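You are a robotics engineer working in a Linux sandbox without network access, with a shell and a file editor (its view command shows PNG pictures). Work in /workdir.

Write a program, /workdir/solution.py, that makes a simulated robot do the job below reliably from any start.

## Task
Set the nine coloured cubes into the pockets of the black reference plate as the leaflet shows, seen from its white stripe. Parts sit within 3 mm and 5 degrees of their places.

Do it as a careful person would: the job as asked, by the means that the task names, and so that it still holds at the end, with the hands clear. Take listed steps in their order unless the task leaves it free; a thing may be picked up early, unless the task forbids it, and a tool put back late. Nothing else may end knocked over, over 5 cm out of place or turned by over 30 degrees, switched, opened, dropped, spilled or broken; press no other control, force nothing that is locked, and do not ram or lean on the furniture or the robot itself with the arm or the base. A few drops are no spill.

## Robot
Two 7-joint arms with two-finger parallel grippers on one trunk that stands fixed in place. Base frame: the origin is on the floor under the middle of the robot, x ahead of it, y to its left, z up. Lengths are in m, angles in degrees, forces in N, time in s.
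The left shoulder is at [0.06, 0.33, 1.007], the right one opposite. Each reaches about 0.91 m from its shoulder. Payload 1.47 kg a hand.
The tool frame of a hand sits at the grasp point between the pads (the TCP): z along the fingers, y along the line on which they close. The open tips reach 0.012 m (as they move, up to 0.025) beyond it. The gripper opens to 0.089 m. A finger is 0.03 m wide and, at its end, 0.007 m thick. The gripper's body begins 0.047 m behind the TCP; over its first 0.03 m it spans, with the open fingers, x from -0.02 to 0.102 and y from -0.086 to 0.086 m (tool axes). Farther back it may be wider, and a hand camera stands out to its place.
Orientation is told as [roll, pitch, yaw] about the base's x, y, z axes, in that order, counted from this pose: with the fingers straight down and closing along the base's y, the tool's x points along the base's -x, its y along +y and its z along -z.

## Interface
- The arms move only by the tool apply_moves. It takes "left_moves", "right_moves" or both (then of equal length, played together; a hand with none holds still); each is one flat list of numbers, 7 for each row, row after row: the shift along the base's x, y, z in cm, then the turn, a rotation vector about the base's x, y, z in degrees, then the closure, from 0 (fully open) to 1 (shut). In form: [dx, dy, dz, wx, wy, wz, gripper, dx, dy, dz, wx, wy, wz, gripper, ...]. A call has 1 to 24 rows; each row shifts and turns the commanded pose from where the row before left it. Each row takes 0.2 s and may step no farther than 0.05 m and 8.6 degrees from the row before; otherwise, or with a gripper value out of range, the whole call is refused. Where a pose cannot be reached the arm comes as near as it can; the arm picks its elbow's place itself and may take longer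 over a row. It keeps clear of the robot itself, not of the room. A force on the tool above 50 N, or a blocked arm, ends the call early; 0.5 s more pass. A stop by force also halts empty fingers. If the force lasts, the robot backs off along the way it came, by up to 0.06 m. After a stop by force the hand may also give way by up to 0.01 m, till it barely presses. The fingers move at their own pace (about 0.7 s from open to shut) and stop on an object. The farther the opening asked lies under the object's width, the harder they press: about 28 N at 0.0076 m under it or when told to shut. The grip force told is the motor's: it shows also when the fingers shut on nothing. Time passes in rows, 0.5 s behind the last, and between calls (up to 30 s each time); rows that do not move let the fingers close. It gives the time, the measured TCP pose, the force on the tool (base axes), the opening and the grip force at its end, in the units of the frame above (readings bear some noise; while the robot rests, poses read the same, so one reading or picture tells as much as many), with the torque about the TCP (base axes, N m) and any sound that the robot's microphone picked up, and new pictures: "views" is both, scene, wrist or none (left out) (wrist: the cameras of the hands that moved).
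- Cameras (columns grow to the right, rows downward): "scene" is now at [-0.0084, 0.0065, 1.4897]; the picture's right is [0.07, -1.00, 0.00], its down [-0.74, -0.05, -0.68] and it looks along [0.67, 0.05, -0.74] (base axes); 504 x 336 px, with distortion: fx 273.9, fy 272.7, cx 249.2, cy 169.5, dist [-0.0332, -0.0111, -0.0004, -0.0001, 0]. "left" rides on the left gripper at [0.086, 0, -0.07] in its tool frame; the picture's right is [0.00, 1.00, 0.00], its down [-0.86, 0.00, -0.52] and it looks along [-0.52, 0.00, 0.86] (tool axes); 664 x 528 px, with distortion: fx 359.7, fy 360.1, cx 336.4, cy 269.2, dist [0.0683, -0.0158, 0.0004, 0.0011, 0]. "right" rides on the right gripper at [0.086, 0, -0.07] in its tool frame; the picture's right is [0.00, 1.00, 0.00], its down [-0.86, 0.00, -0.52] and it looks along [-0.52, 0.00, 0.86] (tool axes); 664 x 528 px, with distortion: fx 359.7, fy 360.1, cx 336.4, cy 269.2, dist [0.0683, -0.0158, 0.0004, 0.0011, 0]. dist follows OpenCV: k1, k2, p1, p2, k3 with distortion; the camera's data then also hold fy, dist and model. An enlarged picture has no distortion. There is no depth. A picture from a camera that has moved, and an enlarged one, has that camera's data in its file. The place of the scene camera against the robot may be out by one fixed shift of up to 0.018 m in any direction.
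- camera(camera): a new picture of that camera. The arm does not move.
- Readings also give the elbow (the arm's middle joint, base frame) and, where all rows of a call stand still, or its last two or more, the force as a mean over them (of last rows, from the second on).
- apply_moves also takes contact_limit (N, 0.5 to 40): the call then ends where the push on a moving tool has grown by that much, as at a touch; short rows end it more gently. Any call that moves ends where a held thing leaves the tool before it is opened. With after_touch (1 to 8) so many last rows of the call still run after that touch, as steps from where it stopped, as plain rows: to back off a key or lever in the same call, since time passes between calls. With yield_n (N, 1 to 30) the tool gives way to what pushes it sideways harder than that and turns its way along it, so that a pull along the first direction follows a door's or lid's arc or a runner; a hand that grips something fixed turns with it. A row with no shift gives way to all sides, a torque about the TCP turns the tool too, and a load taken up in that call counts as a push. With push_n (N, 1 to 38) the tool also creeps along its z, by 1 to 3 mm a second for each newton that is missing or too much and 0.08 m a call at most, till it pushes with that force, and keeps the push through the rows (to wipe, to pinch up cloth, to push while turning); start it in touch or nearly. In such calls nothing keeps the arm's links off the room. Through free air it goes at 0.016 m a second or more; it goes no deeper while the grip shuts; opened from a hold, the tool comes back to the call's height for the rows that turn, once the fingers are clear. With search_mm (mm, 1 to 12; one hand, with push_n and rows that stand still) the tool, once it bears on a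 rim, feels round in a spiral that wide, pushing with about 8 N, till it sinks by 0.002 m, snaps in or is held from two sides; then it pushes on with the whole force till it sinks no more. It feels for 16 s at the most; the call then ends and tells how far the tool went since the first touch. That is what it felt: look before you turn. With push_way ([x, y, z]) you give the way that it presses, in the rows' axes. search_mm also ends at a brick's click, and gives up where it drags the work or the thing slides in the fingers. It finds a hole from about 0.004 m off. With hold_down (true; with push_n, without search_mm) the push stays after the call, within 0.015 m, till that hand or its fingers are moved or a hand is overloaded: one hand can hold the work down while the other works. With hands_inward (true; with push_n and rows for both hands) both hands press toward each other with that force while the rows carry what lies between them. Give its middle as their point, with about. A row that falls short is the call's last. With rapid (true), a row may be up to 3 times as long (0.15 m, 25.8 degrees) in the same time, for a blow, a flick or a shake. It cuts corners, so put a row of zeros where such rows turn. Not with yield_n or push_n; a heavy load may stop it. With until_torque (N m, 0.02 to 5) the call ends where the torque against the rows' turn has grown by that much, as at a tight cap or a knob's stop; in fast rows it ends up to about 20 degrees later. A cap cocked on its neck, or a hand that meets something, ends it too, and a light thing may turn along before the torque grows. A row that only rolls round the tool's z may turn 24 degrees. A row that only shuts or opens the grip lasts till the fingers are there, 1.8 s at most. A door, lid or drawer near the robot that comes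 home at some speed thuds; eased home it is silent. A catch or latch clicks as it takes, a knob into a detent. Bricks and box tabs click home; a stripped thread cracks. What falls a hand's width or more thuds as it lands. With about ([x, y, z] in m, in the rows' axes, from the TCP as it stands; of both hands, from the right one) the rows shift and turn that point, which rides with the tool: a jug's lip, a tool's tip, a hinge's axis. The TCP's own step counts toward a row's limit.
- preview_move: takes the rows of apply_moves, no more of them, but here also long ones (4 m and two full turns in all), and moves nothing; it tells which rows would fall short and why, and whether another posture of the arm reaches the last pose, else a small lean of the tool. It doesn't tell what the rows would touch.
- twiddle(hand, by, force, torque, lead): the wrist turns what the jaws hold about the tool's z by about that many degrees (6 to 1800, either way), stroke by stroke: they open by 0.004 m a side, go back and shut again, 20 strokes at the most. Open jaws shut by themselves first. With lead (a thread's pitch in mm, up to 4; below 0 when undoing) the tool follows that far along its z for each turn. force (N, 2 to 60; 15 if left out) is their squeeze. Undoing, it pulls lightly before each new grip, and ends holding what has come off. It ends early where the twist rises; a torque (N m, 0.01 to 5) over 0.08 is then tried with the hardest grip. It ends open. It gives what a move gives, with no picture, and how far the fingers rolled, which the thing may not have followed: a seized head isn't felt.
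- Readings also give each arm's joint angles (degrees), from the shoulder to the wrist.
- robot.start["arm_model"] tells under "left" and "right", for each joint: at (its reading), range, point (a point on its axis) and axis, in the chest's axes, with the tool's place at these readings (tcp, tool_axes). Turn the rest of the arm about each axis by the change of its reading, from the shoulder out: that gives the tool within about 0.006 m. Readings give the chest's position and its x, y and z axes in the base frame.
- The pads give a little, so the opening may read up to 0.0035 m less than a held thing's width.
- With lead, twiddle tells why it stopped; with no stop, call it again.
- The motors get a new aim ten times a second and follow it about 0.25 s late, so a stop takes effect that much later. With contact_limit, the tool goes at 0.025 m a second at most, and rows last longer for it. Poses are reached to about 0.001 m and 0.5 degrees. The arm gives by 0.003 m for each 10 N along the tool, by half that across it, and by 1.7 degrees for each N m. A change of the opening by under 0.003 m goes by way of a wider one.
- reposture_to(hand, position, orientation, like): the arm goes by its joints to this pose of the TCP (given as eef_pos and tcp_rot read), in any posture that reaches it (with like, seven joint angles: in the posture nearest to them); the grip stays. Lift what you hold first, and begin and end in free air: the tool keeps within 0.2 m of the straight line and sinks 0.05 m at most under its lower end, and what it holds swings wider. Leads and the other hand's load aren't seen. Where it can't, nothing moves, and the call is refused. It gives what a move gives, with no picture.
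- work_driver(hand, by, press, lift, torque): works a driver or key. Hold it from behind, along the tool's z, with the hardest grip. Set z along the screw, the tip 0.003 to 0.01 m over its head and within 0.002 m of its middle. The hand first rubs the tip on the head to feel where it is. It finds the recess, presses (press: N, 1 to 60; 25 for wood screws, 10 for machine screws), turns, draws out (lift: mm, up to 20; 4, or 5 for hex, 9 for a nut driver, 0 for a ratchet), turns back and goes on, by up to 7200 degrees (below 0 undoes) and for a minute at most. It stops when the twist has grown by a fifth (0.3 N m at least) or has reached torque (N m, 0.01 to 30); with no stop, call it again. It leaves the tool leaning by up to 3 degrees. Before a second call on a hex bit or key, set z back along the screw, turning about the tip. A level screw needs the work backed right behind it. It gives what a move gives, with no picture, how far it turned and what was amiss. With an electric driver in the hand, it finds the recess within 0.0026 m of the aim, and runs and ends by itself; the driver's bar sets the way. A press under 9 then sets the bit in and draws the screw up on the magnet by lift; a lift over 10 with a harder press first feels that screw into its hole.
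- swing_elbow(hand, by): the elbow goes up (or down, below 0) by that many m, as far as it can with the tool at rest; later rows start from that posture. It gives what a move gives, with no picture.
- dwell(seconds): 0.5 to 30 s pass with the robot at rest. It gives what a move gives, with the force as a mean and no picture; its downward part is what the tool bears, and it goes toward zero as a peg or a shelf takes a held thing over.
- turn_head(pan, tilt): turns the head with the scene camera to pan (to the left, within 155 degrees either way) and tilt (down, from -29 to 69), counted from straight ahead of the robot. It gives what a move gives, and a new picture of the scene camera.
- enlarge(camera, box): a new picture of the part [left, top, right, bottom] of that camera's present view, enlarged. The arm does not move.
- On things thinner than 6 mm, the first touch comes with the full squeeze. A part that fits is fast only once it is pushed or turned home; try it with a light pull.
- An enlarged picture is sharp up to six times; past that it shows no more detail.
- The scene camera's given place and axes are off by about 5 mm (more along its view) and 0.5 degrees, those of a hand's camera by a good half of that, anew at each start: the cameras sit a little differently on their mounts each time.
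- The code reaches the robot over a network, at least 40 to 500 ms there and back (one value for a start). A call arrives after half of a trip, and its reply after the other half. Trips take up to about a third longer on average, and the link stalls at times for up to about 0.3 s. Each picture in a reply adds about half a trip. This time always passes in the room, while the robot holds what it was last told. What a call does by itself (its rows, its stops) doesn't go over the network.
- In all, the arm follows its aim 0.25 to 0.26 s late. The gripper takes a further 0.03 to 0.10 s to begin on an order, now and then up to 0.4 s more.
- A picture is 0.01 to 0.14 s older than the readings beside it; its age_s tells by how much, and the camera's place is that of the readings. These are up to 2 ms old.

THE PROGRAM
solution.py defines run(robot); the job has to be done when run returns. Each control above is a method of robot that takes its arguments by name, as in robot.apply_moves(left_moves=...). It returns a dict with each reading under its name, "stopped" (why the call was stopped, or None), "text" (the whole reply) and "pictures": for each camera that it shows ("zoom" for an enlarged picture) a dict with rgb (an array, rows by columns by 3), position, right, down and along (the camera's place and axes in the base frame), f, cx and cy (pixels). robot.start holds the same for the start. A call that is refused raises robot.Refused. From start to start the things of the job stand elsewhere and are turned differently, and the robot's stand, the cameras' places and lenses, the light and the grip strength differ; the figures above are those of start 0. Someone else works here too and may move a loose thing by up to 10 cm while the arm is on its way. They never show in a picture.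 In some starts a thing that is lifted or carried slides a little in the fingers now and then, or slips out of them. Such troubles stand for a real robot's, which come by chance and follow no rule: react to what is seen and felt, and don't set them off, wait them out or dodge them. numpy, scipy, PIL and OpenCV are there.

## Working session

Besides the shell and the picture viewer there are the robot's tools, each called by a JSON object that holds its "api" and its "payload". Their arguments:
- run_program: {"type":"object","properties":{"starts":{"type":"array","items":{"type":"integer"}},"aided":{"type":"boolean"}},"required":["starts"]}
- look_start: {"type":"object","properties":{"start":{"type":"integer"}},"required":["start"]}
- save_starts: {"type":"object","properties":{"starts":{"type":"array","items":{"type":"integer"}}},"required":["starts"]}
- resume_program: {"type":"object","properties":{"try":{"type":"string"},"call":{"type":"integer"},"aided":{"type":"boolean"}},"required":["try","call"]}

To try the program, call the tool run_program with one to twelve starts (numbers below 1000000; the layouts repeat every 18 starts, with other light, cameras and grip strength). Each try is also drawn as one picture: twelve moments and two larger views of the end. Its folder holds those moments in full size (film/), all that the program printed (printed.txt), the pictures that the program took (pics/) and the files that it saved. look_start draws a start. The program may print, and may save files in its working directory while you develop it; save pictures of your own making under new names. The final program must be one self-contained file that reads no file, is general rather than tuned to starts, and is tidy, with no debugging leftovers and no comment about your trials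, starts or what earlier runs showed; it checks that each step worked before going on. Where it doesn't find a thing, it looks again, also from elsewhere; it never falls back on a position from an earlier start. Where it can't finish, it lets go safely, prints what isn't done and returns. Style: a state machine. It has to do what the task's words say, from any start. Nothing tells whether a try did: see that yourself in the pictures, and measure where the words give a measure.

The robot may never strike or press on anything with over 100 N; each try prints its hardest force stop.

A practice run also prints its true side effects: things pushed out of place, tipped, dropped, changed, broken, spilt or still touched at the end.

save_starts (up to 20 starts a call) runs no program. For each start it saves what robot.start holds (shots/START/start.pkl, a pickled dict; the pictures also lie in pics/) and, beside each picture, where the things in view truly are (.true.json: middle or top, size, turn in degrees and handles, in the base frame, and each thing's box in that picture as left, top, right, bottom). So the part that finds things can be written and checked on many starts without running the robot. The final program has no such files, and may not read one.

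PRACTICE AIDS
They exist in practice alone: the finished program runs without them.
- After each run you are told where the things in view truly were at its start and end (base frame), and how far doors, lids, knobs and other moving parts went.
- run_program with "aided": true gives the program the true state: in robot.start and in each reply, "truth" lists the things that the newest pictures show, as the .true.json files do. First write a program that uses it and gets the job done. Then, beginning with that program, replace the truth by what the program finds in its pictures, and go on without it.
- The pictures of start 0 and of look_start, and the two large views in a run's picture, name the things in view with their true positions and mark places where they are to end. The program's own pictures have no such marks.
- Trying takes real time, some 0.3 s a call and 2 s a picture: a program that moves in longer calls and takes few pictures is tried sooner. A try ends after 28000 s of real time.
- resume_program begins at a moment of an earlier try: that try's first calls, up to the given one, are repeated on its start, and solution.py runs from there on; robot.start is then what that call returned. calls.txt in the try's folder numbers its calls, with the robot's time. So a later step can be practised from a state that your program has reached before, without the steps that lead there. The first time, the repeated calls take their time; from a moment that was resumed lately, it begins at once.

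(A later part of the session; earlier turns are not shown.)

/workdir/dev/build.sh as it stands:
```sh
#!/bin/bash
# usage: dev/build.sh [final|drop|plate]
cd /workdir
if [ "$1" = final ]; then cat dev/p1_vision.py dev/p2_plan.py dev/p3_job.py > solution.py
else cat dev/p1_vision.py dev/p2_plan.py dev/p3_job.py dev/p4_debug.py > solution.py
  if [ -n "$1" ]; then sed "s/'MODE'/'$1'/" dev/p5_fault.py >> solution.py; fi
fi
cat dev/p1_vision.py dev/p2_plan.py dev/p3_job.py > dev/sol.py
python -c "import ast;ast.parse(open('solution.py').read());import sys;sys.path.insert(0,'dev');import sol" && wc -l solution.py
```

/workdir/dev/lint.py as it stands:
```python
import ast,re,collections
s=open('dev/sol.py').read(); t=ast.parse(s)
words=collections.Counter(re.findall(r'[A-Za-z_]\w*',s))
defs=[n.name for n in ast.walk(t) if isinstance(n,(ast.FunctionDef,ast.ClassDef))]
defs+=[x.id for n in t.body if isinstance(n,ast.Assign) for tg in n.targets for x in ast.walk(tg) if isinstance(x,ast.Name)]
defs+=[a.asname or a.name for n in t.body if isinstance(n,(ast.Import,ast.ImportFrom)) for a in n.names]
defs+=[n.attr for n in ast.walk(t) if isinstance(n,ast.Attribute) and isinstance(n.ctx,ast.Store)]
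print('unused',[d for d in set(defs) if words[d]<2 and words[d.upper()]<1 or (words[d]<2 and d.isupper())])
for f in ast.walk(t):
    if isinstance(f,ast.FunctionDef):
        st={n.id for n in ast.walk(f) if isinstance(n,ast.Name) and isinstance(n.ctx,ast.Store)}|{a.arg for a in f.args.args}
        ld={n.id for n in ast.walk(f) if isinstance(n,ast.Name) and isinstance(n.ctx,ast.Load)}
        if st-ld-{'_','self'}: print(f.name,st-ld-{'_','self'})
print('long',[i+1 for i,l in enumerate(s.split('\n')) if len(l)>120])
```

```bash
cd /workdir && cat dev/p3_job.py
```

```text
# ------------------------------------------------------------------- the job

HEAD_DIRECTIONS = [(0, 42), (25, 42), (-25, 42), (0, 30), (0, 55)]
MOST_SETBACKS = 80
MOST_TRIES = 14                     # errands begun for any one colour


class State(enum.Enum):
    PREPARE = "clear the head's view and calibrate the hand cameras"
    READ_LEAFLET = "read the leaflet"
    MEASURE_PLATE = "find and measure the plate"
    SURVEY = "look where everything is"
    SEARCH = "look for a missing cube from elsewhere"
    CHOOSE = "plan the next errand"
    APPROACH = "measure the cube from above"
    GRASP = "grasp the cube"
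    CARRY = "carry the cube over its goal"
    ALIGN = "line the cube up with its pocket"
    INSERT = "lower the cube into its pocket"
    DIVERT = "find a free spot for the held cube"
    SET_DOWN = "set the cube down on a free spot"
    RELEASE = "let go of the cube"
    INSPECT = "check the whole plate"
    FINISH = "take the hands clear"
    DONE = "nothing"


class Job:
    """The state machine; each state is the method of its name, which returns the next state."""

    def __init__(self, robot):
        self.robot = robot
        self.arms = [Arm(robot, "left"), Arm(robot, "right")]
        self.head = Head(robot)
        self.world = None
        self.errand = None
        self.held = None            # the cube in the tool's frame
        self.setbacks = 0
        self.retries = 0            # with the present hold
        self.plate_looks = 0        # since the last survey that agreed with it
        self.inspections = 0
        self.tries = dict.fromkeys(COLOURS, 0)
        self.abandoned = {}         # colours with the reason
        self.ruled_out = []         # colours with a place where the hand saw no such cube

    def run(self):
        state = State.PREPARE
        while state is not State.DONE:
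            try:
                state = getattr(self, state.name.lower())()
            except Exception as error:
                state = self.recover(state, error)
        self.report()

    def setback(self, what, state):
        print(what)
        self.setbacks += 1
        return state if self.setbacks < MOST_SETBACKS else State.FINISH

    def retry(self, what):
        """Once more from over the goal, or else by way of a free spot."""
        self.retries += 1
        return self.setback(what, State.CARRY if self.retries < 4 else State.DIVERT)

    def recover(self, state, error):
        what = f"Could not {state.value}: {error}"
        if state is State.FINISH:
            print(what)
            return State.DONE
        if self.world is None or self.world.plate is None:
            return self.setback(what, state)
        return self.setback(what, State.DIVERT if any(arm.holds_cube for arm in self.arms) else State.SURVEY)

    def abandon(self, colour, reason):
        self.abandoned[colour] = reason
        return self.setback(f"The {colour} cube is left out: {reason}.", State.CHOOSE)

    def report(self):
        missing = [colour for colour in COLOURS if self.world is None or colour not in self.world.seated]
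        for colour in missing:
            print(f"Not done: the {colour} cube is not in its pocket ({self.abandoned.get(colour, 'stopped early')}).")
        if not missing:
            print("All nine cubes sit in their pockets.")

    def next_colour(self):
        order = sorted(COLOURS, key=lambda colour: POCKETS.index(self.world.pockets[colour]))
        return next((c for c in order if c not in self.world.seated and c not in self.abandoned), None)

    # Moves

    def rise(self, arm):
        target = self.world.above(arm.aim)
        return target.p[2] < arm.aim.p[2] + 0.002 or arm.move(target, step=0.015)

    def travel(self, arm, target, step=0.04):
        """Up, and then over everything to a pose."""
        if self.world is None:
            return arm.move(target, step=step)
        return self.rise(arm) and arm.move(*self.world.route(arm.aim, target, round(arm.width, 2)), step=step)

    def rest(self, arms):
        for arm in arms:
            if not arm.resting:
                if not (self.travel(arm, arm.rest) or self.travel(arm, arm.rest)):
                    arm.move(arm.aim.raised(max(0.0, arm.rest.p[2] - arm.aim.p[2])))
                arm.take_rest_posture()

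    def send(self, arm, target, opening):
        """Takes one empty hand out, with the other at rest."""
        self.rest(other for other in self.arms if other is not arm)
        self.rise(arm)
        arm.set_opening(opening)
        return self.travel(arm, target)

    def look_over(self, point, height, twist):
        """A hand's view down on a point; None if neither hand gets there."""
        arm = min(self.arms, key=lambda each: level_distance(each.shoulder, point))
        bearing = arm.bearing(point)
        for back, lean in itertools.product((0.0, 0.03, 0.06, 0.09, 0.12), (0, 10)):
            target = tool_pose(point - turn("z", bearing) @ (back, 0, 0), bearing + arm.side * twist, lean)
            tool = target @ Pose((0.03, 0.0, -height))
            if (arm.spare_reach(tool) > 0.01
                    and self.world.wall_clearance(tool.place(hand_points(FULL_OPENING))) > 0.035):
                self.send(arm, self.world.above(tool), FULL_OPENING)
                return arm.look()
        return None

    # Looks

    def bench_views(self, direction):
        """The head's views of the bench's left and right half, with the arms out of the way."""
        world = self.world
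        self.rest(self.arms)
        self.head.face(direction)
        foot = world.sheet.p[0]
        halves = (box_corners((foot - 0.31, -0.07 * side, world.bench), (foot + 0.04, 0.5 * side, world.bench + 0.04))
                  for side in (1, -1))
        return [view for view in map(self.head.zoom, halves) if view]

    def find_cubes(self, view, colours, height_slack, thorough=()):
        """The best fit of each colour's cube, sought first where it was last seen."""
        world, found = self.world, {}
        for colour, points in cube_candidates(view, colours, world.bench, world.sheet).items():
            points = ([world.cubes[colour].p] if colour in world.cubes else []) + points
            points = [point for point in points
                      if all(level_distance(point, place) > CUBE for name, place in self.ruled_out if name == colour)]
            found[colour] = find_cube(view, colour, points, world.bench, world.sheet, world.plate, height_slack,
                                      colour in thorough)
        return found

    def find_plate(self, view, height_slack, **options):
        world = self.world
        return view and find_plate(view, world.bench, height_slack, world.sheet, world.filled, **options)

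    def track_plate(self, view):
        world = self.world
        loose = [cube for colour, cube in world.cubes.items() if colour not in world.seated]
        return track_plate(view, world.plate, world.filled, loose)

    def update_plate(self, view):
        plate = self.track_plate(view)
        if plate is not None:
            self.world.set_plate(plate)
        return plate is not None

    def update_cubes(self, view, colours, wanted=None):
        """Takes in the loose cubes that a hand's view shows well; tells whether the wanted one is among them."""
        world, seen = self.world, {}
        for colour, fit in self.find_cubes(view, set(colours) - world.seated, 0.003, [wanted]).items():
            expected = colour in world.cubes and level_distance(world.cubes[colour].p, fit.pose.p) < 0.02
            if fit.seen > 0.7 and fit.support > (0.6 if expected and colour == wanted else 0.75):
                seen[colour] = fit.pose
        world.cubes.update(seen)
        return wanted in seen

    def is_seated(self, view, colour):
        fit = fit_seated_cube(view, colour, self.world.place_of(colour))
        return fit.support > 0.75 and fit.seen > 0.7

    def confirm_seated(self, view, colour):
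        if self.update_plate(view) and self.is_seated(view, colour):
            self.world.seated.add(colour)
            self.world.set_plate(self.world.plate)
        return colour in self.world.seated

    def measure_hold(self, view):
        """Takes in how the cube now lies between the pads; tells whether the view shows it."""
        tool, lean = self.errand.arm.tool, self.errand.grip.lean
        fit = fit_held_cube(view, tool, self.held)
        if fit.support > 0.7:
            held = tool.inverse() @ fit.pose
            _, swing, spin = rotation_vector(held.axes)
            self.held = Pose(held.p, turn("z", spin) @ turn("y", lean if abs(swing - lean) < 3 else swing))
        return fit.support > 0.7

    def past_held(self, view):
        """The view, less what the held cube hides."""
        view.open = view.covering([(self.errand.arm.tool @ self.held).place(SIGNS * (CUBE / 2 + 0.001))])
        return view

    def slipped(self):
        return self.setback(f"The {self.errand.colour} cube slipped out of the fingers.", State.SURVEY)

    # States

    def prepare(self):
        for arm in self.arms:
            arm.set_opening(FULL_OPENING)
            self.rest([arm])
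            best = find_mount(View(arm.picture(), Pose()), arm.tool)
            for shift in ((0.0, -0.08, 0.0), (-0.04, 0.06, 0.04), (0.05, 0.0, 0.05)):
                if best.support < 0.9:
                    arm.move(arm.rest.shifted(np.multiply(shift, (1, arm.side, 1))))
                    best = best_of([best, find_mount(View(arm.picture(), Pose()), arm.tool)])
            if best.support < 0.6:
                return self.setback(f"The {arm.name} camera does not show its fingers.", State.FINISH)
            arm.mount = best.pose
        self.rest(self.arms)
        return State.READ_LEAFLET

    def read_leaflet(self):
        (width, height), margin = SHEET_SIZE, 0.04
        corners = box_corners((-width / 2 - margin, -margin, 0), (width / 2 + margin, height + margin, 0))
        for direction in HEAD_DIRECTIONS:
            sheet = find_sheet(self.head.face(direction))
            view = sheet and self.head.zoom(sheet.place(corners))
            sheet = view and (find_sheet(view) or sheet)
            pattern = sheet and read_pattern(view, sheet)
            if pattern:
                self.world = World(self.arms, sheet, pattern)
                return State.MEASURE_PLATE
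        return self.setback("The leaflet cannot be read.", State.FINISH)

    def measure_plate(self):
        """The head finds the plate and a hand measures it; the difference corrects the head's camera."""
        world = self.world
        self.plate_looks += 1
        for direction in HEAD_DIRECTIONS:
            guesses = filter(None, (self.find_plate(view, 0.0005) for view in self.bench_views(direction)))
            closer = (self.find_plate(self.head.zoom_around(guess.p, 0.15), 0.0005) for guess in guesses)
            rough = next(filter(None, closer), None)
            for twist in (20, 65) if rough else ():
                view = self.look_over(rough.p, 0.16, twist)
                plate = self.find_plate(view, 0.02, yaws=rough.yaw + np.arange(-4, 5, 2))
                if plate is None or np.linalg.norm(plate.p - rough.p) > 0.045:
                    continue
                shift = Pose(plate.p - rough.p)
                self.head.correction, world.sheet = shift @ self.head.correction, shift @ world.sheet
                world.bench = plate.p[2] - PLATE_HEIGHT
                world.set_plate(plate)
                world.ground += list(plate.place(SIGNS * (*PLATE_HALF, 0)))
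                world.ground += list(world.sheet.place(SIGNS * (SHEET_SIZE[0] / 2, 0, 0)))
                return State.SURVEY
        return self.setback("The plate is not to be found.", State.FINISH)

    def survey(self):
        world = self.world
        views = self.bench_views(HEAD_DIRECTIONS[0])
        plates = filter(None, map(self.track_plate, views))
        if self.plate_looks < 3 and not any(level_distance(plate.p, world.plate.p) < 0.006 for plate in plates):
            return self.setback("The plate is no longer where it was.", State.MEASURE_PLATE)
        self.plate_looks = 0

        found = [self.find_cubes(view, COLOURS, 0.002) for view in views]
        for colour in COLOURS:
            fit = best_of(fits[colour] for fits in found)
            if colour in world.seated:
                if fit.merit < 0.85 or level_distance(fit.pose.p, world.place_of(colour).p) < 0.02:
                    continue
                world.seated.remove(colour)
            if 0 < fit.merit < 0.8:
                view = self.head.zoom_around(fit.pose.p, 0.09)
                if view:
                    view.white = views[0].white
                    fit = best_of([fit, self.find_cubes(view, [colour], 0.002, [colour])[colour]])
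            world.cubes.pop(colour, None)
            if fit.merit > 0.55:
                world.cubes[colour] = fit.pose
            if fit.merit > 0.85 and fit.pose.p[2] > world.bench:
                world.ground.append(fit.pose.p)

        points, rooms = zip(*(flat_places(view, world.bench) for view in views))
        world.spots = [spot for spot in zip(points[0], np.max(rooms, axis=0)) if spot[1] > 0.021]
        return State.CHOOSE

    def search(self):
        world, colour = self.world, self.next_colour()
        self.ruled_out = [entry for entry in self.ruled_out if entry[0] != colour]
        middle = world.sheet.levelled().place([0, -0.15, 0]) * (1, 0, 1)
        points = [world.cubes[colour].p] if colour in world.cubes else []
        points += [world.plate.p] + [middle + (0, y, 0) for y in (0.0, -0.17, 0.17, -0.34, 0.34, -0.5, 0.5)]
        for twist, point in itertools.product((20, 70), points):
            view = self.look_over(point, 0.17, twist)
            if view and self.update_cubes(view, [colour], colour):
                return State.CHOOSE
        return self.abandon(colour, "it is nowhere to be seen")

    def choose(self):
        world, colour = self.world, self.next_colour()
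        if colour is None:
            return State.INSPECT
        self.tries[colour] += 1
        if self.tries[colour] > MOST_TRIES:
            return self.abandon(colour, "it failed too often")
        if colour not in world.cubes:
            return State.SEARCH
        for _ in range(12):
            errand = world.errand_for(colour) or world.errand_making_room(colour)
            if errand is None:
                break
            arm = errand.arm
            dips = [(world.above(tool), tool, world.above(tool)) for tool in (errand.pick, errand.drop)]
            if arm.can_reach(*dips[0], *dips[1]):
                self.errand = errand
                return State.APPROACH
            short = [(arm, dip[1], np.inf) for dip in dips if not arm.can_reach(*dip)]
            world.troubles += short or [(arm, errand.drop, 8.0)]
        self.tries[colour] += 3
        return self.setback(f"Neither hand has a way for the {colour} cube.", State.SEARCH)

    def approach(self):
        world, errand = self.world, self.errand
        arm, colour = errand.arm, errand.colour
        expected = world.cubes[colour]
        if not self.send(arm, world.above(errand.pick), errand.grip.opening):
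            world.troubles.append((arm, errand.pick, 10.0))
            return self.setback(f"The {arm.name} hand did not get over the {colour} cube.", State.SURVEY)
        view = arm.look()
        if level_distance(expected.p, world.place_of(colour).p) < 0.015 and self.confirm_seated(view, colour):
            return State.SURVEY
        if beyond_plate(world.plate, expected.p) < 0.05:
            self.update_plate(view)
        if not self.update_cubes(view, COLOURS, colour):
            self.ruled_out.append((colour, expected.p))
            return self.setback(f"The {colour} cube is not under the hand.", State.SURVEY)
        if level_distance(expected.p, world.cubes[colour].p) > 0.025:
            return self.setback(f"The {colour} cube is not where it was.", State.SURVEY)

        picks = [pick for pick in world.picks(colour) if pick.arm is arm and pick.grip.lean == errand.grip.lean
                 and abs(pick.pick.yaw - errand.pick.yaw) < 25]
        pick = cheapest(picks)
        if pick is None or (world.cubes[colour].tilt > 8 and errand.spot is None):
            return State.CHOOSE
        self.errand = replace(errand, grip=pick.grip, pick=pick.pick)
        return State.GRASP

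    def grasp(self):
        world, errand = self.world, self.errand
        arm, colour = errand.arm, errand.colour
        arm.set_opening(errand.grip.opening)
        arm.move(errand.pick.raised(arm.aim.p[2] - errand.pick.p[2] - 0.015))
        arm.move(errand.pick, step=0.005, contact_limit=5)
        if arm.tool.p[2] - errand.pick.p[2] < 0.005:
            arm.set_opening(0.0)
        if not arm.holds_cube:
            arm.set_opening(errand.grip.opening)
            world.troubles.append((arm, errand.pick, 3.0))
            return self.setback(f"The fingers did not get hold of the {colour} cube.", State.SURVEY)
        self.held, self.retries = errand.grip.held, 0
        del world.cubes[colour]
        self.ruled_out = [entry for entry in self.ruled_out if entry[0] != colour]
        return State.CARRY

    def carry(self):
        world, errand = self.world, self.errand
        arm, colour = errand.arm, errand.colour
        arrived = self.travel(arm, world.above(errand.drop), step=0.025)
        if not arm.holds_cube:
            return self.slipped()
        if not arrived:
            world.troubles.append((arm, errand.drop, 10.0))
            return self.setback(f"The {colour} cube did not get over its goal.", State.DIVERT)
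        view = arm.look()
        hold_seen = self.measure_hold(view)
        self.update_cubes(self.past_held(view), set(COLOURS) - {colour})
        if errand.spot is not None:
            if errand.drop is errand.pick or world.is_free(colour, errand.spot.p, 0.045):
                return State.SET_DOWN
            return self.setback(f"The spot for the {colour} cube is no longer free.", State.DIVERT)
        if not hold_seen and self.tries[colour] < 4:
            return self.setback(f"The {colour} cube lies badly in the fingers.", State.DIVERT)
        way = world.way_to_pocket(arm, colour, self.held, turn_cost=0.025) if self.update_plate(view) else None
        if way is None:
            world.troubles.append((arm, errand.drop, 3.0))
            return self.setback(f"The {colour} cube cannot go into its pocket from here.", State.DIVERT)
        self.errand = replace(errand, drop=way.tool)
        if level_distance(way.tool.p, errand.drop.p) > 0.02 or angle_between(way.tool, errand.drop) > 15:
            return self.retry(f"The {colour} cube needs another way into its pocket.")
        return State.ALIGN

    def align(self):
        world, arm, colour = self.world, self.errand.arm, self.errand.colour
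        if arm.tool.p[2] > self.errand.drop.p[2] + 0.04:
            arm.steer(self.errand.drop.raised(0.038))
        for _ in range(4):
            free = arm.steer(self.errand.drop.raised(POCKET_DEPTH + 0.004), step=0.005, contact_limit=5)
            if not arm.holds_cube:
                return self.slipped()
            if not free and arm.tool.p[2] > self.errand.drop.p[2] + POCKET_DEPTH + 0.007:
                return self.retry(f"Something is in the way of the {colour} cube.")
            if not self.update_plate(self.past_held(arm.look())) and self.retries == 0:
                return self.retry("The plate is not under the hand.")
            place = world.place_of(colour)
            yaw = arm.tool.yaw + wrap(place.yaw - arm.tool.yaw, 90)
            drop = tool_pose(place.p, yaw, 0) @ self.held.inverse()
            self.errand = replace(self.errand, drop=drop)
            if level_distance(drop.p, arm.tool.p) > 0.007 or angle_between(drop, arm.tool) > 8:
                return self.retry(f"The {colour} cube is well off its pocket.")
            if level_distance((arm.tool @ self.held).p, place.p) < 0.0007 and angle_between(drop, arm.tool) < 1.5:
                break
        return State.INSERT

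    def insert(self):
        arm, colour, drop = self.errand.arm, self.errand.colour, self.errand.drop
        arm.move(arm.aim.raised(drop.p[2] - arm.tool.p[2] - 0.0015), step=0.002, contact_limit=6)
        if arm.holds_cube and arm.tool.p[2] > drop.p[2] + 0.002:
            arm.press_down(7)
        if arm.holds_cube and arm.tool.p[2] > drop.p[2] + 0.006:
            arm.press_down(8, search_mm=3)
        if not arm.holds_cube:
            return self.slipped()
        if arm.tool.p[2] < drop.p[2] + 0.006:
            return State.RELEASE
        return self.retry(f"The {colour} cube missed its pocket.")

    def divert(self):
        errand = self.errand
        self.rise(errand.arm)
        self.errand = self.world.to_spot([replace(errand, cost=0.0)], onward=False)
        if self.errand is None:
            self.errand = replace(errand, drop=errand.pick, spot=(errand.pick @ errand.grip.held).stood_up())
        return State.CARRY

    def set_down(self):
        world, errand = self.world, self.errand
        arm, colour = errand.arm, errand.colour

        def height():
            return cube_corners(arm.tool @ self.held)[:, 2].min() - world.bench

        touched = not arm.move(arm.aim.raised(0.014 - height()), step=0.005, contact_limit=4)
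        if not touched:
            touched = not arm.move(arm.aim.raised(-0.005 - height()), step=0.002, contact_limit=4)
        if not arm.holds_cube:
            return self.slipped()
        if touched and height() < TRAY_FLOOR + 0.004:
            return State.RELEASE
        world.spots = [spot for spot in world.spots if level_distance(spot[0], errand.spot.p) > 0.025]
        return self.setback(f"The spot for the {colour} cube is not flat.", State.DIVERT)

    def release(self):
        arm, colour = self.errand.arm, self.errand.colour
        self.world.cubes[colour] = (arm.tool @ self.held).stood_up()
        arm.set_opening(RELEASE_OPENING)
        self.rise(arm)
        if self.errand.spot is None and not self.confirm_seated(arm.look(), colour):
            return self.setback(f"The {colour} cube does not sit right.", State.SURVEY)
        return State.SURVEY

    def inspect(self):
        """From several sides, since a cube that tilts toward the camera can look upright."""
        world = self.world
        votes = dict.fromkeys(world.seated, 0)
        for twist in (20, 65, 110):
            view = self.look_over(world.plate.p, 0.15, twist) if min(votes.values(), default=2) < 2 else None
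            if view and self.update_plate(view):
                for colour in votes:
                    votes[colour] += 1 if self.is_seated(view, colour) else -1
        doubtful = {colour for colour in votes if votes[colour] < 1}
        world.seated -= doubtful
        self.inspections += 1
        if doubtful and self.inspections < 4:
            return self.setback(f"Not seen in their pockets: {', '.join(sorted(doubtful))}.", State.SURVEY)
        return State.FINISH

    def finish(self):
        for arm in self.arms:
            if arm.holds_cube:
                self.travel(arm, self.world.above(self.errand.pick), step=0.025)
                arm.move(self.errand.pick.raised(-0.005), step=0.003, contact_limit=4)
                arm.set_opening(RELEASE_OPENING)
        self.rest(self.arms)
        return State.DONE


def run(robot):
    Job(robot).run()
```

```bash
cd /workdir && dev/build.sh final && python dev/lint.py; grep -n -i -E "open\(|pickle|truth|imwrite|\.save|debug|fault|start[0-9]|import " solution.py; sed -n 1,40p solution.py; cp solution.py dev/final_v1.py
```

```text
1690 solution.py
unused ['__matmul__']
long []
9:import copy
10:import enum
11:import itertools
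12:from dataclasses import dataclass, replace
13:from functools import cached_property, lru_cache, partial
15:import cv2
16:import numpy as np
17:from scipy.optimize import linear_sum_assignment
18:from scipy.spatial.transform import Rotation
510:    return max(fits, key=lambda fit: fit.merit, default=Fit(Pose(), 0.0, 0.0))
1036:    return min((choice for choice in choices if choice.cost < np.inf), key=lambda choice: choice.cost, default=None)
1153:                later = min((way.cost + cost for way, cost in ways if way), default=np.inf)
1668:            view = self.look_over(world.plate.p, 0.15, twist) if min(votes.values(), default=2) < 2 else None
"""Sets the nine coloured cubes into the reference plate as the leaflet shows.

The head camera reads the leaflet and finds the plate and the cubes; the hand
cameras measure them from close by, by fitting their outlines to the edges in
the picture.  A cube that the hand at the plate cannot reach is first brought
nearer by the other hand.  The job itself is the state machine in class Job.
Lengths are in metres and angles in degrees.
"""
import copy
import enum
import itertools
from dataclasses import dataclass, replace
from functools import cached_property, lru_cache, partial

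import cv2
import numpy as np
from scipy.optimize import linear_sum_assignment
from scipy.spatial.transform import Rotation

# ---------------------------------------------------------------- the things

CUBE = 0.030
CUBE_ROUNDING = 0.0014
PLATE_HALF = (0.0745, 0.0805)       # plate frame: origin on top, stripe toward -y
PLATE_HEIGHT = 0.018
STRIPE = (-0.0602, 0.0602, -0.0777, -0.0646)
STRIPE_RISE = 0.0009
POCKET_PITCH = 0.047
POCKET_SHIFT = 0.006
POCKET_DEPTH = 0.010
POCKET_WIDTH = 0.0317
POCKETS = [(row, column) for row in (0, 1, 2) for column in (2, 1, 0)]    # in the leaflet's order
TRAY_FLOOR = 0.004
SHEET_SIZE = (0.422, 0.303)         # sheet frame: origin at its foot, y up the sheet
SHEET_LEAN = 30.0
PANEL_PITCH = 0.0303                # of the squares in the leaflet's view from above

# Shares of red and green, and brightness, with the bench top taken as white.
COLOURS = {
    "red": (0.67, 0.16, 1.0), "orange": (0.60, 0.30, 1.2), "yellow": (0.50, 0.43, 1.2),
```

{"api": "run_program", "payload": {"starts": [82,83,84,85,86,87,88,89,90,91,92,93]}}

```text
start 82: the program ran to its end; ended at 373 s after 249 calls; force stops 0; side effects: none; picture: runs/019_start82/film.png
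truly, at the start (base frame, m): reference plate middle [0.648, 0.076, 0.859], turned -88.0 degrees; reference cube middle [0.642, -0.149, 0.869], turned -174.0 degrees; reference cube middle [0.64, -0.202, 0.869], turned -146.0 degrees; reference cube middle [0.66, -0.065, 0.869], turned -46.0 degrees; reference cube middle [0.526, -0.045, 0.865], turned 56.0 degrees; reference cube middle [0.52, -0.119, 0.865], turned 3.0 degrees; reference cube middle [0.693, -0.191, 0.869], turned 156.0 degrees; reference cube middle [0.608, -0.299, 0.865], turned -107.0 degrees; reference cube middle [0.674, -0.343, 0.865], turned -74.0 degrees; reference cube middle [0.521, 0.068, 0.865], turned 173.0 degrees
truly, at the end (base frame, m): reference plate middle [0.648, 0.076, 0.859], turned -88.0 degrees; reference cube middle [0.699, 0.124, 0.873], turned -178.0 degrees; reference cube middle [0.701, 0.077, 0.873], turned -88.0 degrees; reference cube middle [0.703, 0.03, 0.873], turned 2.0 degrees; reference cube middle [0.652, 0.123, 0.873], turned 2.0 degrees; reference cube middle [0.655, 0.075, 0.873], turned 2.0 degrees; reference cube middle [0.656, 0.029, 0.873], turned -178.0 degrees; reference cube middle [0.606, 0.121, 0.873], turned -88.0 degrees; reference cube middle [0.607, 0.074, 0.873], turned 2.0 degrees; reference cube middle [0.609, 0.027, 0.873], turned -178.0 degrees
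truly, parts that move: screwdriver button slides from 0 (shut) to 2 (open) mm: -0 at the start, -0 to -0 on the way, -0 at the end; power switch turns from 0 (shut) to 90 (open) degrees: 90 at the start, 90 to 90 on the way, 90 at the end; screwdriver bit turns from 0 (shut) to 360 (open) degrees: 0 at the start, 0 to 0 on the way, 0 at the end; clamp switch turns from -25 (shut) to 25 (open) degrees: -25 at the start, -25 to -25 on the way, -25 at the end
The white cube does not sit right.
All nine cubes sit in their pockets.

start 83: the program ran to its end; ended at 352 s after 226 calls; force stops 0; side effects: none; picture: runs/019_start83/film.png
truly, at the start (base frame, m): reference plate middle [0.612, 0.105, 0.859], turned 44.0 degrees; reference cube middle [0.593, -0.166, 0.869], turned 124.0 degrees; reference cube middle [0.688, -0.349, 0.865], turned -128.0 degrees; reference cube middle [0.667, -0.23, 0.869], turned 70.0 degrees; reference cube middle [0.52, -0.156, 0.865], turned 79.0 degrees; reference cube middle [0.598, -0.234, 0.869], turned -86.0 degrees; reference cube middle [0.666, -0.174, 0.869], turned -10.0 degrees; reference cube middle [0.662, -0.302, 0.865], turned -90.0 degrees; reference cube middle [0.676, -0.102, 0.869], turned 151.0 degrees; reference cube middle [0.574, -0.339, 0.865], turned -54.0 degrees
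truly, at the end (base frame, m): reference plate middle [0.612, 0.105, 0.859], turned 44.0 degrees; reference cube middle [0.542, 0.11, 0.873], turned 134.0 degrees; reference cube middle [0.575, 0.144, 0.873], turned -46.0 degrees; reference cube middle [0.608, 0.176, 0.873], turned 134.0 degrees; reference cube middle [0.575, 0.076, 0.873], turned 45.0 degrees; reference cube middle [0.608, 0.11, 0.873], turned -46.0 degrees; reference cube middle [0.641, 0.143, 0.873], turned 44.0 degrees; reference cube middle [0.608, 0.043, 0.873], turned -135.0 degrees; reference cube middle [0.641, 0.076, 0.873], turned -136.0 degrees; reference cube middle [0.674, 0.109, 0.873], turned 44.0 degrees
truly, parts that move: screwdriver button slides from 0 (shut) to 2 (open) mm: -0 at the start, -0 to -0 on the way, -0 at the end; power switch turns from 0 (shut) to 90 (open) degrees: 90 at the start, 90 to 90 on the way, 90 at the end; screwdriver bit turns from 0 (shut) to 360 (open) degrees: 0 at the start, 0 to 0 on the way, 0 at the end
All nine cubes sit in their pockets.

start 84: the program ran to its end; ended at 365 s after 223 calls; force stops 0; side effects: none; picture: runs/019_start84/film.png
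truly, at the start (base frame, m): reference plate middle [0.586, 0.096, 0.859], turned 150.0 degrees; reference cube middle [0.584, -0.184, 0.869], turned -98.0 degrees; reference cube middle [0.544, -0.043, 0.865], turned 100.0 degrees; reference cube middle [0.64, -0.119, 0.869], turned -83.0 degrees; reference cube middle [0.643, -0.328, 0.865], turned 161.0 degrees; reference cube middle [0.619, -0.379, 0.865], turned -21.0 degrees; reference cube middle [0.537, -0.102, 0.869], turned -19.0 degrees; reference cube middle [0.635, -0.204, 0.869], turned -115.0 degrees; reference cube middle [0.592, -0.32, 0.865], turned -159.0 degrees; reference cube middle [0.473, -0.076, 0.865], turned 85.0 degrees; shallow tray middle [0.585, -0.185, 0.857], turned -90.0 degrees
truly, at the end (base frame, m): reference plate middle [0.586, 0.096, 0.859], turned 150.0 degrees; reference cube middle [0.6, 0.027, 0.873], turned -119.0 degrees; reference cube middle [0.559, 0.049, 0.873], turned 61.0 degrees; reference cube middle [0.519, 0.073, 0.873], turned -120.0 degrees; reference cube middle [0.624, 0.068, 0.873], turned 150.0 degrees; reference cube middle [0.582, 0.091, 0.873], turned -29.0 degrees; reference cube middle [0.542, 0.114, 0.873], turned 60.0 degrees; reference cube middle [0.646, 0.108, 0.873], turned -29.0 degrees; reference cube middle [0.606, 0.133, 0.873], turned -120.0 degrees; reference cube middle [0.566, 0.155, 0.873], turned 150.0 degrees; index card middle [0.62, 0.71, 0.85], turned -86.0 degrees
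truly, parts that move: screwdriver button slides from 0 (shut) to 2 (open) mm: -0 at the start, -0 to -0 on the way, -0 at the end; power switch turns from 0 (shut) to 90 (open) degrees: 90 at the start, 90 to 90 on the way, 90 at the end; clamp switch turns from -25 (shut) to 25 (open) degrees: -25 at the start, -25 to -25 on the way, -25 at the end; screwdriver bit turns from 0 (shut) to 360 (open) degrees: 0 at the start, 0 to 0 on the way, 0 at the end
All nine cubes sit in their pockets.

start 85: the program ran to its end; ended at 426 s after 240 calls; force stops 0; side effects: none; picture: runs/019_start85/film.png
truly, at the start (base frame, m): reference plate middle [0.555, 0.115, 0.859], turned -91.0 degrees; reference cube middle [0.422, -0.007, 0.865], turned -100.0 degrees; reference cube middle [0.424, -0.158, 0.865], turned -85.0 degrees; reference cube middle [0.433, 0.113, 0.865], turned -99.0 degrees; reference cube middle [0.548, -0.148, 0.869], turned 109.0 degrees; reference cube middle [0.592, -0.263, 0.865], turned -179.0 degrees; reference cube middle [0.489, -0.107, 0.869], turned 122.0 degrees; reference cube middle [0.489, -0.189, 0.869], turned 127.0 degrees; reference cube middle [0.547, -0.082, 0.869], turned -83.0 degrees; reference cube middle [0.576, -0.33, 0.865], turned -89.0 degrees; shallow tray middle [0.544, -0.128, 0.857], turned -87.0 degrees
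truly, at the end (base frame, m): reference plate middle [0.555, 0.115, 0.859], turned -91.0 degrees; reference cube middle [0.61, 0.161, 0.873], turned -2.0 degrees; reference cube middle [0.608, 0.114, 0.873], turned -91.0 degrees; reference cube middle [0.608, 0.066, 0.873], turned -91.0 degrees; reference cube middle [0.563, 0.162, 0.873], turned 88.0 degrees; reference cube middle [0.562, 0.114, 0.873], turned 179.0 degrees; reference cube middle [0.56, 0.067, 0.873], turned 89.0 degrees; reference cube middle [0.516, 0.164, 0.873], turned 178.0 degrees; reference cube middle [0.514, 0.116, 0.873], turned -92.0 degrees; reference cube middle [0.514, 0.068, 0.873], turned -1.0 degrees; screwdriver button middle [0.675, -0.412, 0.965], slid to -0.0 (shut 0.0, open 0.002); index card middle [0.57, 0.76, 0.85], turned -86.0 degrees
truly, parts that move: black lens turns from 0 (shut) to 120 (open) degrees: 60 at the start, 60 to 60 on the way, 60 at the end; screwdriver button slides from 0 (shut) to 2 (open) mm: -0 at the start, -0 to -0 on the way, -0 at the end; screwdriver bit turns from 0 (shut) to 360 (open) degrees: 0 at the start, 0 to 0 on the way, 0 at the end; power switch turns from 0 (shut) to 90 (open) degrees: 90 at the start, 90 to 90 on the way, 90 at the end; clamp switch turns from -25 (shut) to 25 (open) degrees: -25 at the start, -25 to -25 on the way, -25 at the end
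All nine cubes sit in their pockets.

start 86: the program ran to its end; ended at 346 s after 231 calls; force stops 0; side effects: none; picture: runs/019_start86/film.png
truly, at the start (base frame, m): reference plate middle [0.522, 0.291, 0.859], turned 22.0 degrees; reference cube middle [0.534, -0.034, 0.869], turned -98.0 degrees; reference cube middle [0.588, -0.103, 0.869], turned -88.0 degrees; reference cube middle [0.42, -0.088, 0.865], turned -7.0 degrees; reference cube middle [0.494, 0.115, 0.865], turned -86.0 degrees; reference cube middle [0.58, -0.225, 0.865], turned -86.0 degrees; reference cube middle [0.475, -0.016, 0.869], turned 52.0 degrees; reference cube middle [0.516, -0.218, 0.865], turned -47.0 degrees; reference cube middle [0.549, 0.132, 0.865], turned 11.0 degrees; reference cube middle [0.507, -0.108, 0.869], turned -69.0 degrees; shallow tray middle [0.535, -0.035, 0.857], turned -90.0 degrees
truly, at the end (base frame, m): reference plate middle [0.522, 0.291, 0.859], turned 22.0 degrees; reference cube middle [0.459, 0.323, 0.873], turned -68.0 degrees; reference cube middle [0.502, 0.341, 0.873], turned -68.0 degrees; reference cube middle [0.546, 0.358, 0.873], turned 22.0 degrees; reference cube middle [0.477, 0.28, 0.873], turned -68.0 degrees; reference cube middle [0.519, 0.297, 0.873], turned -68.0 degrees; reference cube middle [0.564, 0.315, 0.873], turned 22.0 degrees; reference cube middle [0.494, 0.235, 0.873], turned 22.0 degrees; reference cube middle [0.538, 0.253, 0.873], turned 22.0 degrees; reference cube middle [0.581, 0.271, 0.873], turned -69.0 degrees
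truly, parts that move: black lens turns from 0 (shut) to 120 (open) degrees: 60 at the start, 60 to 60 on the way, 60 at the end; tools drawer slides from 0 (shut) to 380 (open) mm: 0 at the start, 0 to 0 on the way, 0 at the end; power switch turns from 0 (shut) to 90 (open) degrees: 90 at the start, 90 to 90 on the way, 90 at the end; clamp switch turns from -25 (shut) to 25 (open) degrees: -25 at the start, -25 to -25 on the way, -25 at the end; screwdriver bit turns from 0 (shut) to 360 (open) degrees: 0 at the start, 0 to 0 on the way, 0 at the end; screwdriver button slides from 0 (shut) to 2 (open) mm: -0 at the start, -0 to -0 on the way, -0 at the end
All nine cubes sit in their pockets.

start 87: the program ran to its end; ended at 563 s after 285 calls; force stops 0; side effects: none; picture: runs/019_start87/film.png
truly, at the start (base frame, m): reference plate middle [0.627, 0.232, 0.859], turned 128.0 degrees; reference cube middle [0.631, -0.251, 0.865], turned 164.0 degrees; reference cube middle [0.695, -0.079, 0.869], turned 120.0 degrees; reference cube middle [0.702, 0.087, 0.865], turned -82.0 degrees; reference cube middle [0.713, -0.244, 0.865], turned 19.0 degrees; reference cube middle [0.518, -0.1, 0.865], turned 177.0 degrees; reference cube middle [0.659, -0.151, 0.869], turned -154.0 degrees; reference cube middle [0.52, 0.001, 0.865], turned 8.0 degrees; reference cube middle [0.697, -0.304, 0.865], turned 12.0 degrees; reference cube middle [0.619, -0.092, 0.869], turned 20.0 degrees; shallow tray middle [0.635, -0.085, 0.857], turned -90.0 degrees
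truly, at the end (base frame, m): reference plate middle [0.627, 0.232, 0.859], turned 128.0 degrees; reference cube middle [0.615, 0.163, 0.873], turned -142.0 degrees; reference cube middle [0.586, 0.2, 0.873], turned -142.0 degrees; reference cube middle [0.556, 0.237, 0.873], turned -52.0 degrees; reference cube middle [0.652, 0.192, 0.873], turned 38.0 degrees; reference cube middle [0.622, 0.229, 0.873], turned -142.0 degrees; reference cube middle [0.593, 0.266, 0.873], turned -52.0 degrees; reference cube middle [0.689, 0.221, 0.873], turned 38.0 degrees; reference cube middle [0.659, 0.259, 0.873], turned 38.0 degrees; reference cube middle [0.63, 0.296, 0.873], turned 38.0 degrees
truly, parts that move: screwdriver button slides from 0 (shut) to 2 (open) mm: -0 at the start, -0 to -0 on the way, -0 at the end; power switch turns from 0 (shut) to 90 (open) degrees: 90 at the start, 90 to 90 on the way, 90 at the end; clamp switch turns from -25 (shut) to 25 (open) degrees: -25 at the start, -25 to -25 on the way, -25 at the end; screwdriver bit turns from 0 (shut) to 360 (open) degrees: 0 at the start, 0 to 0 on the way, 0 at the end; tools drawer slides from 0 (shut) to 380 (open) mm: 0 at the start, 0 to 0 on the way, 0 at the end
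All nine cubes sit in their pockets.

start 88: the program ran to its end; ended at 441 s after 278 calls; force stops 0; side effects: none; picture: runs/019_start88/film.png
truly, at the start (base frame, m): reference plate middle [0.675, 0.156, 0.859], turned -90.0 degrees; reference cube middle [0.747, -0.256, 0.865], turned -165.0 degrees; reference cube middle [0.689, -0.174, 0.869], turned -113.0 degrees; reference cube middle [0.678, -0.018, 0.869], turned 65.0 degrees; reference cube middle [0.738, -0.084, 0.869], turned -83.0 degrees; reference cube middle [0.578, -0.092, 0.865], turned 12.0 degrees; reference cube middle [0.575, -0.035, 0.865], turned 14.0 degrees; reference cube middle [0.575, -0.205, 0.865], turned 152.0 degrees; reference cube middle [0.749, -0.171, 0.869], turned 13.0 degrees; reference cube middle [0.602, -0.264, 0.865], turned -70.0 degrees
truly, at the end (base frame, m): reference plate middle [0.675, 0.156, 0.859], turned -90.0 degrees; reference cube middle [0.728, 0.204, 0.873], turned -180.0 degrees; reference cube middle [0.728, 0.156, 0.873], turned -90.0 degrees; reference cube middle [0.729, 0.109, 0.873], turned 91.0 degrees; reference cube middle [0.681, 0.203, 0.873], turned -89.0 degrees; reference cube middle [0.682, 0.156, 0.873], turned 0.0 degrees; reference cube middle [0.682, 0.109, 0.873], turned 0.0 degrees; reference cube middle [0.634, 0.202, 0.873], turned -180.0 degrees; reference cube middle [0.634, 0.155, 0.873], turned 0.0 degrees; reference cube middle [0.635, 0.108, 0.873], turned 0.0 degrees
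truly, parts that move: screwdriver button slides from 0 (shut) to 2 (open) mm: -0 at the start, -0 to -0 on the way, -0 at the end; power switch turns from 0 (shut) to 90 (open) degrees: 90 at the start, 90 to 90 on the way, 90 at the end; screwdriver bit turns from 0 (shut) to 360 (open) degrees: 0 at the start, 0 to 0 on the way, 0 at the end; clamp switch turns from -25 (shut) to 25 (open) degrees: -25 at the start, -25 to -25 on the way, -25 at the end
All nine cubes sit in their pockets.

start 89: the program ran to its end; ended at 423 s after 261 calls; force stops 0; side effects: none; picture: runs/019_start89/film.png
truly, at the start (base frame, m): reference plate middle [0.521, 0.193, 0.859], turned -9.0 degrees; reference cube middle [0.492, -0.075, 0.869], turned 30.0 degrees; reference cube middle [0.623, -0.257, 0.865], turned 8.0 degrees; reference cube middle [0.59, -0.019, 0.869], turned -83.0 degrees; reference cube middle [0.431, -0.087, 0.865], turned 91.0 degrees; reference cube middle [0.562, -0.282, 0.865], turned 15.0 degrees; reference cube middle [0.541, -0.095, 0.869], turned -87.0 degrees; reference cube middle [0.482, -0.263, 0.865], turned -113.0 degrees; reference cube middle [0.501, -0.165, 0.869], turned -56.0 degrees; reference cube middle [0.424, -0.014, 0.865], turned 125.0 degrees; shallow tray middle [0.535, -0.085, 0.857], turned -90.0 degrees; screwdriver button middle [0.675, -0.362, 0.965], slid to -0.0 (shut 0.0, open 0.002); electric screwdriver middle [0.691, -0.311, 0.938], turned 72.0 degrees; screwdriver stand middle [0.697, -0.293, 0.889], turned -108.0 degrees
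truly, at the end (base frame, m): reference plate middle [0.521, 0.193, 0.859], turned -9.0 degrees; reference cube middle [0.484, 0.253, 0.873], turned -9.0 degrees; reference cube middle [0.529, 0.246, 0.873], turned -9.0 degrees; reference cube middle [0.575, 0.237, 0.873], turned -9.0 degrees; reference cube middle [0.476, 0.207, 0.873], turned 81.0 degrees; reference cube middle [0.522, 0.199, 0.873], turned 81.0 degrees; reference cube middle [0.569, 0.191, 0.873], turned -10.0 degrees; reference cube middle [0.468, 0.159, 0.873], turned -100.0 degrees; reference cube middle [0.515, 0.153, 0.873], turned -100.0 degrees; reference cube middle [0.56, 0.145, 0.873], turned 82.0 degrees
truly, parts that move: screwdriver button slides from 0 (shut) to 2 (open) mm: -0 at the start, -0 to -0 on the way, -0 at the end; power switch turns from 0 (shut) to 90 (open) degrees: 90 at the start, 90 to 90 on the way, 90 at the end; clamp switch turns from -25 (shut) to 25 (open) degrees: -25 at the start, -25 to -25 on the way, -25 at the end; screwdriver bit turns from 0 (shut) to 360 (open) degrees: 0 at the start, 0 to 0 on the way, 0 at the end
The purple cube slipped out of the fingers.
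The brown cube slipped out of the fingers.
All nine cubes sit in their pockets.

start 90: the program ran to its end; ended at 433 s after 250 calls; force stops 0; side effects: none; picture: runs/019_start90/film.png
truly, at the start (base frame, m): reference plate middle [0.584, 0.27, 0.859], turned 172.0 degrees; reference cube middle [0.671, -0.227, 0.865], turned 177.0 degrees; reference cube middle [0.638, -0.103, 0.869], turned -88.0 degrees; reference cube middle [0.473, -0.102, 0.865], turned 157.0 degrees; reference cube middle [0.551, -0.196, 0.865], turned 34.0 degrees; reference cube middle [0.611, -0.205, 0.865], turned -100.0 degrees; reference cube middle [0.471, 0.086, 0.865], turned -73.0 degrees; reference cube middle [0.586, -0.103, 0.869], turned -95.0 degrees; reference cube middle [0.594, -0.031, 0.869], turned -18.0 degrees; reference cube middle [0.633, 0.047, 0.869], turned -168.0 degrees; shallow tray middle [0.585, -0.035, 0.857], turned -90.0 degrees
truly, at the end (base frame, m): reference plate middle [0.584, 0.27, 0.859], turned 172.0 degrees; reference cube middle [0.624, 0.211, 0.873], turned 172.0 degrees; reference cube middle [0.577, 0.218, 0.873], turned -98.0 degrees; reference cube middle [0.53, 0.224, 0.873], turned 172.0 degrees; reference cube middle [0.63, 0.257, 0.873], turned 172.0 degrees; reference cube middle [0.583, 0.265, 0.873], turned -8.0 degrees; reference cube middle [0.536, 0.271, 0.873], turned -8.0 degrees; reference cube middle [0.636, 0.305, 0.873], turned -98.0 degrees; reference cube middle [0.591, 0.311, 0.873], turned 82.0 degrees; reference cube middle [0.543, 0.318, 0.873], turned -98.0 degrees
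truly, parts that move: screwdriver bit turns from 0 (shut) to 360 (open) degrees: 0 at the start, 0 to 0 on the way, 0 at the end; power switch turns from 0 (shut) to 90 (open) degrees: 90 at the start, 90 to 90 on the way, 90 at the end; screwdriver button slides from 0 (shut) to 2 (open) mm: -0 at the start, -0 to -0 on the way, -0 at the end; clamp switch turns from -25 (shut) to 25 (open) degrees: -25 at the start, -25 to -25 on the way, -25 at the end
All nine cubes sit in their pockets.

start 91: the program ran to its end; ended at 360 s after 247 calls; force stops 0; side effects: none; picture: runs/019_start91/film.png
truly, at the start (base frame, m): reference plate middle [0.532, 0.326, 0.859], turned -118.0 degrees; reference cube middle [0.579, -0.123, 0.865], turned -65.0 degrees; reference cube middle [0.505, 0.147, 0.865], turned -95.0 degrees; reference cube middle [0.589, 0.042, 0.869], turned 119.0 degrees; reference cube middle [0.432, 0.071, 0.865], turned 90.0 degrees; reference cube middle [0.546, -0.195, 0.865], turned 147.0 degrees; reference cube middle [0.585, 0.18, 0.865], turned 8.0 degrees; reference cube middle [0.515, -0.14, 0.865], turned 74.0 degrees; reference cube middle [0.495, -0.057, 0.869], turned 0.0 degrees; reference cube middle [0.571, 0.104, 0.869], turned -79.0 degrees; shallow tray middle [0.535, 0.015, 0.857], turned -90.0 degrees; data cable middle [0.728, 0.515, 0.969]; black lens middle [0.806, 0.408, 1.116], turned to 60.0 degrees (shut 0.0, open 120.0); data plug middle [0.811, 0.464, 1.078], turned -105.0 degrees; leaflet middle [0.76, 0.145, 0.983], turned -92.0 degrees; electric screwdriver middle [0.691, -0.211, 0.938], turned 72.0 degrees
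truly, at the end (base frame, m): reference plate middle [0.532, 0.326, 0.859], turned -118.0 degrees; reference cube middle [0.601, 0.343, 0.873], turned -28.0 degrees; reference cube middle [0.579, 0.302, 0.873], turned -28.0 degrees; reference cube middle [0.557, 0.26, 0.873], turned 152.0 degrees; reference cube middle [0.559, 0.365, 0.873], turned 152.0 degrees; reference cube middle [0.537, 0.322, 0.873], turned -118.0 degrees; reference cube middle [0.516, 0.281, 0.873], turned 62.0 degrees; reference cube middle [0.517, 0.387, 0.873], turned 152.0 degrees; reference cube middle [0.496, 0.345, 0.873], turned 63.0 degrees; reference cube middle [0.474, 0.303, 0.873], turned -28.0 degrees; data cable middle [0.728, 0.515, 0.969]
truly, parts that move: black lens turns from 0 (shut) to 120 (open) degrees: 60 at the start, 60 to 60 on the way, 60 at the end; screwdriver button slides from 0 (shut) to 2 (open) mm: -0 at the start, -0 to -0 on the way, -0 at the end; power switch turns from 0 (shut) to 90 (open) degrees: 90 at the start, 90 to 90 on the way, 90 at the end; clamp switch turns from -25 (shut) to 25 (open) degrees: -25 at the start, -25 to -25 on the way, -25 at the end; screwdriver bit turns from 0 (shut) to 360 (open) degrees: 0 at the start, 0 to 0 on the way, 0 at the end
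The fingers did not get hold of the pink cube.
All nine cubes sit in their pockets.

start 92: the program ran to its end; ended at 374 s after 226 calls; force stops 0; side effects: none; picture: runs/019_start92/film.png
truly, at the start (base frame, m): reference plate middle [0.581, 0.202, 0.859], turned -73.0 degrees; reference cube middle [0.561, 0.059, 0.865], turned 150.0 degrees; reference cube middle [0.525, -0.233, 0.865], turned 36.0 degrees; reference cube middle [0.586, -0.01, 0.869], turned 63.0 degrees; reference cube middle [0.602, -0.149, 0.869], turned 57.0 degrees; reference cube middle [0.662, -0.232, 0.865], turned -101.0 degrees; reference cube middle [0.531, -0.017, 0.869], turned -84.0 degrees; reference cube middle [0.469, -0.087, 0.865], turned -162.0 degrees; reference cube middle [0.495, 0.065, 0.865], turned -158.0 degrees; reference cube middle [0.664, -0.306, 0.865], turned -127.0 degrees
truly, at the end (base frame, m): reference plate middle [0.581, 0.202, 0.859], turned -73.0 degrees; reference cube middle [0.619, 0.263, 0.873], turned 107.0 degrees; reference cube middle [0.632, 0.217, 0.873], turned 106.0 degrees; reference cube middle [0.646, 0.172, 0.873], turned 107.0 degrees; reference cube middle [0.574, 0.249, 0.873], turned 107.0 degrees; reference cube middle [0.587, 0.203, 0.873], turned -73.0 degrees; reference cube middle [0.601, 0.158, 0.873], turned -73.0 degrees; reference cube middle [0.528, 0.235, 0.873], turned -163.0 degrees; reference cube middle [0.542, 0.19, 0.873], turned -163.0 degrees; reference cube middle [0.556, 0.145, 0.873], turned -73.0 degrees
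truly, parts that move: power switch turns from 0 (shut) to 90 (open) degrees: 90 at the start, 90 to 90 on the way, 90 at the end; clamp switch turns from -25 (shut) to 25 (open) degrees: -25 at the start, -25 to -25 on the way, -25 at the end; screwdriver bit turns from 0 (shut) to 360 (open) degrees: 0 at the start, 0 to 0 on the way, 0 at the end; screwdriver button slides from 0 (shut) to 2 (open) mm: -0 at the start, -0 to -0 on the way, -0 at the end
All nine cubes sit in their pockets.

start 93: the program ran to its end; ended at 456 s after 243 calls; force stops 0; side effects: none; picture: runs/019_start93/film.png
truly, at the start (base frame, m): reference plate middle [0.575, 0.25, 0.859], turned -1.0 degrees; reference cube middle [0.581, -0.195, 0.865], turned 176.0 degrees; reference cube middle [0.468, -0.067, 0.865], turned 79.0 degrees; reference cube middle [0.53, 0.049, 0.869], turned -13.0 degrees; reference cube middle [0.481, -0.003, 0.865], turned 178.0 degrees; reference cube middle [0.563, -0.032, 0.869], turned 81.0 degrees; reference cube middle [0.475, 0.081, 0.865], turned 100.0 degrees; reference cube middle [0.644, -0.116, 0.869], turned 53.0 degrees; reference cube middle [0.583, 0.102, 0.865], turned -59.0 degrees; reference cube middle [0.584, -0.09, 0.869], turned -114.0 degrees; shallow tray middle [0.585, -0.035, 0.857], turned -90.0 degrees
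truly, at the end (base frame, m): reference plate middle [0.575, 0.25, 0.859], turned -1.0 degrees; reference cube middle [0.528, 0.304, 0.873], turned 179.0 degrees; reference cube middle [0.576, 0.303, 0.873], turned 89.0 degrees; reference cube middle [0.623, 0.303, 0.873], turned -1.0 degrees; reference cube middle [0.528, 0.257, 0.873], turned 179.0 degrees; reference cube middle [0.576, 0.256, 0.873], turned 89.0 degrees; reference cube middle [0.623, 0.256, 0.873], turned 89.0 degrees; reference cube middle [0.527, 0.21, 0.873], turned 89.0 degrees; reference cube middle [0.574, 0.208, 0.873], turned -91.0 degrees; reference cube middle [0.621, 0.208, 0.873], turned -91.0 degrees
truly, parts that move: screwdriver button slides from 0 (shut) to 2 (open) mm: -0 at the start, -0 to -0 on the way, -0 at the end; power switch turns from 0 (shut) to 90 (open) degrees: 90 at the start, 90 to 90 on the way, 90 at the end; screwdriver bit turns from 0 (shut) to 360 (open) degrees: 0 at the start, 0 to 0 on the way, 0 at the end
The red cube is not under the hand.
All nine cubes sit in their pockets.
```

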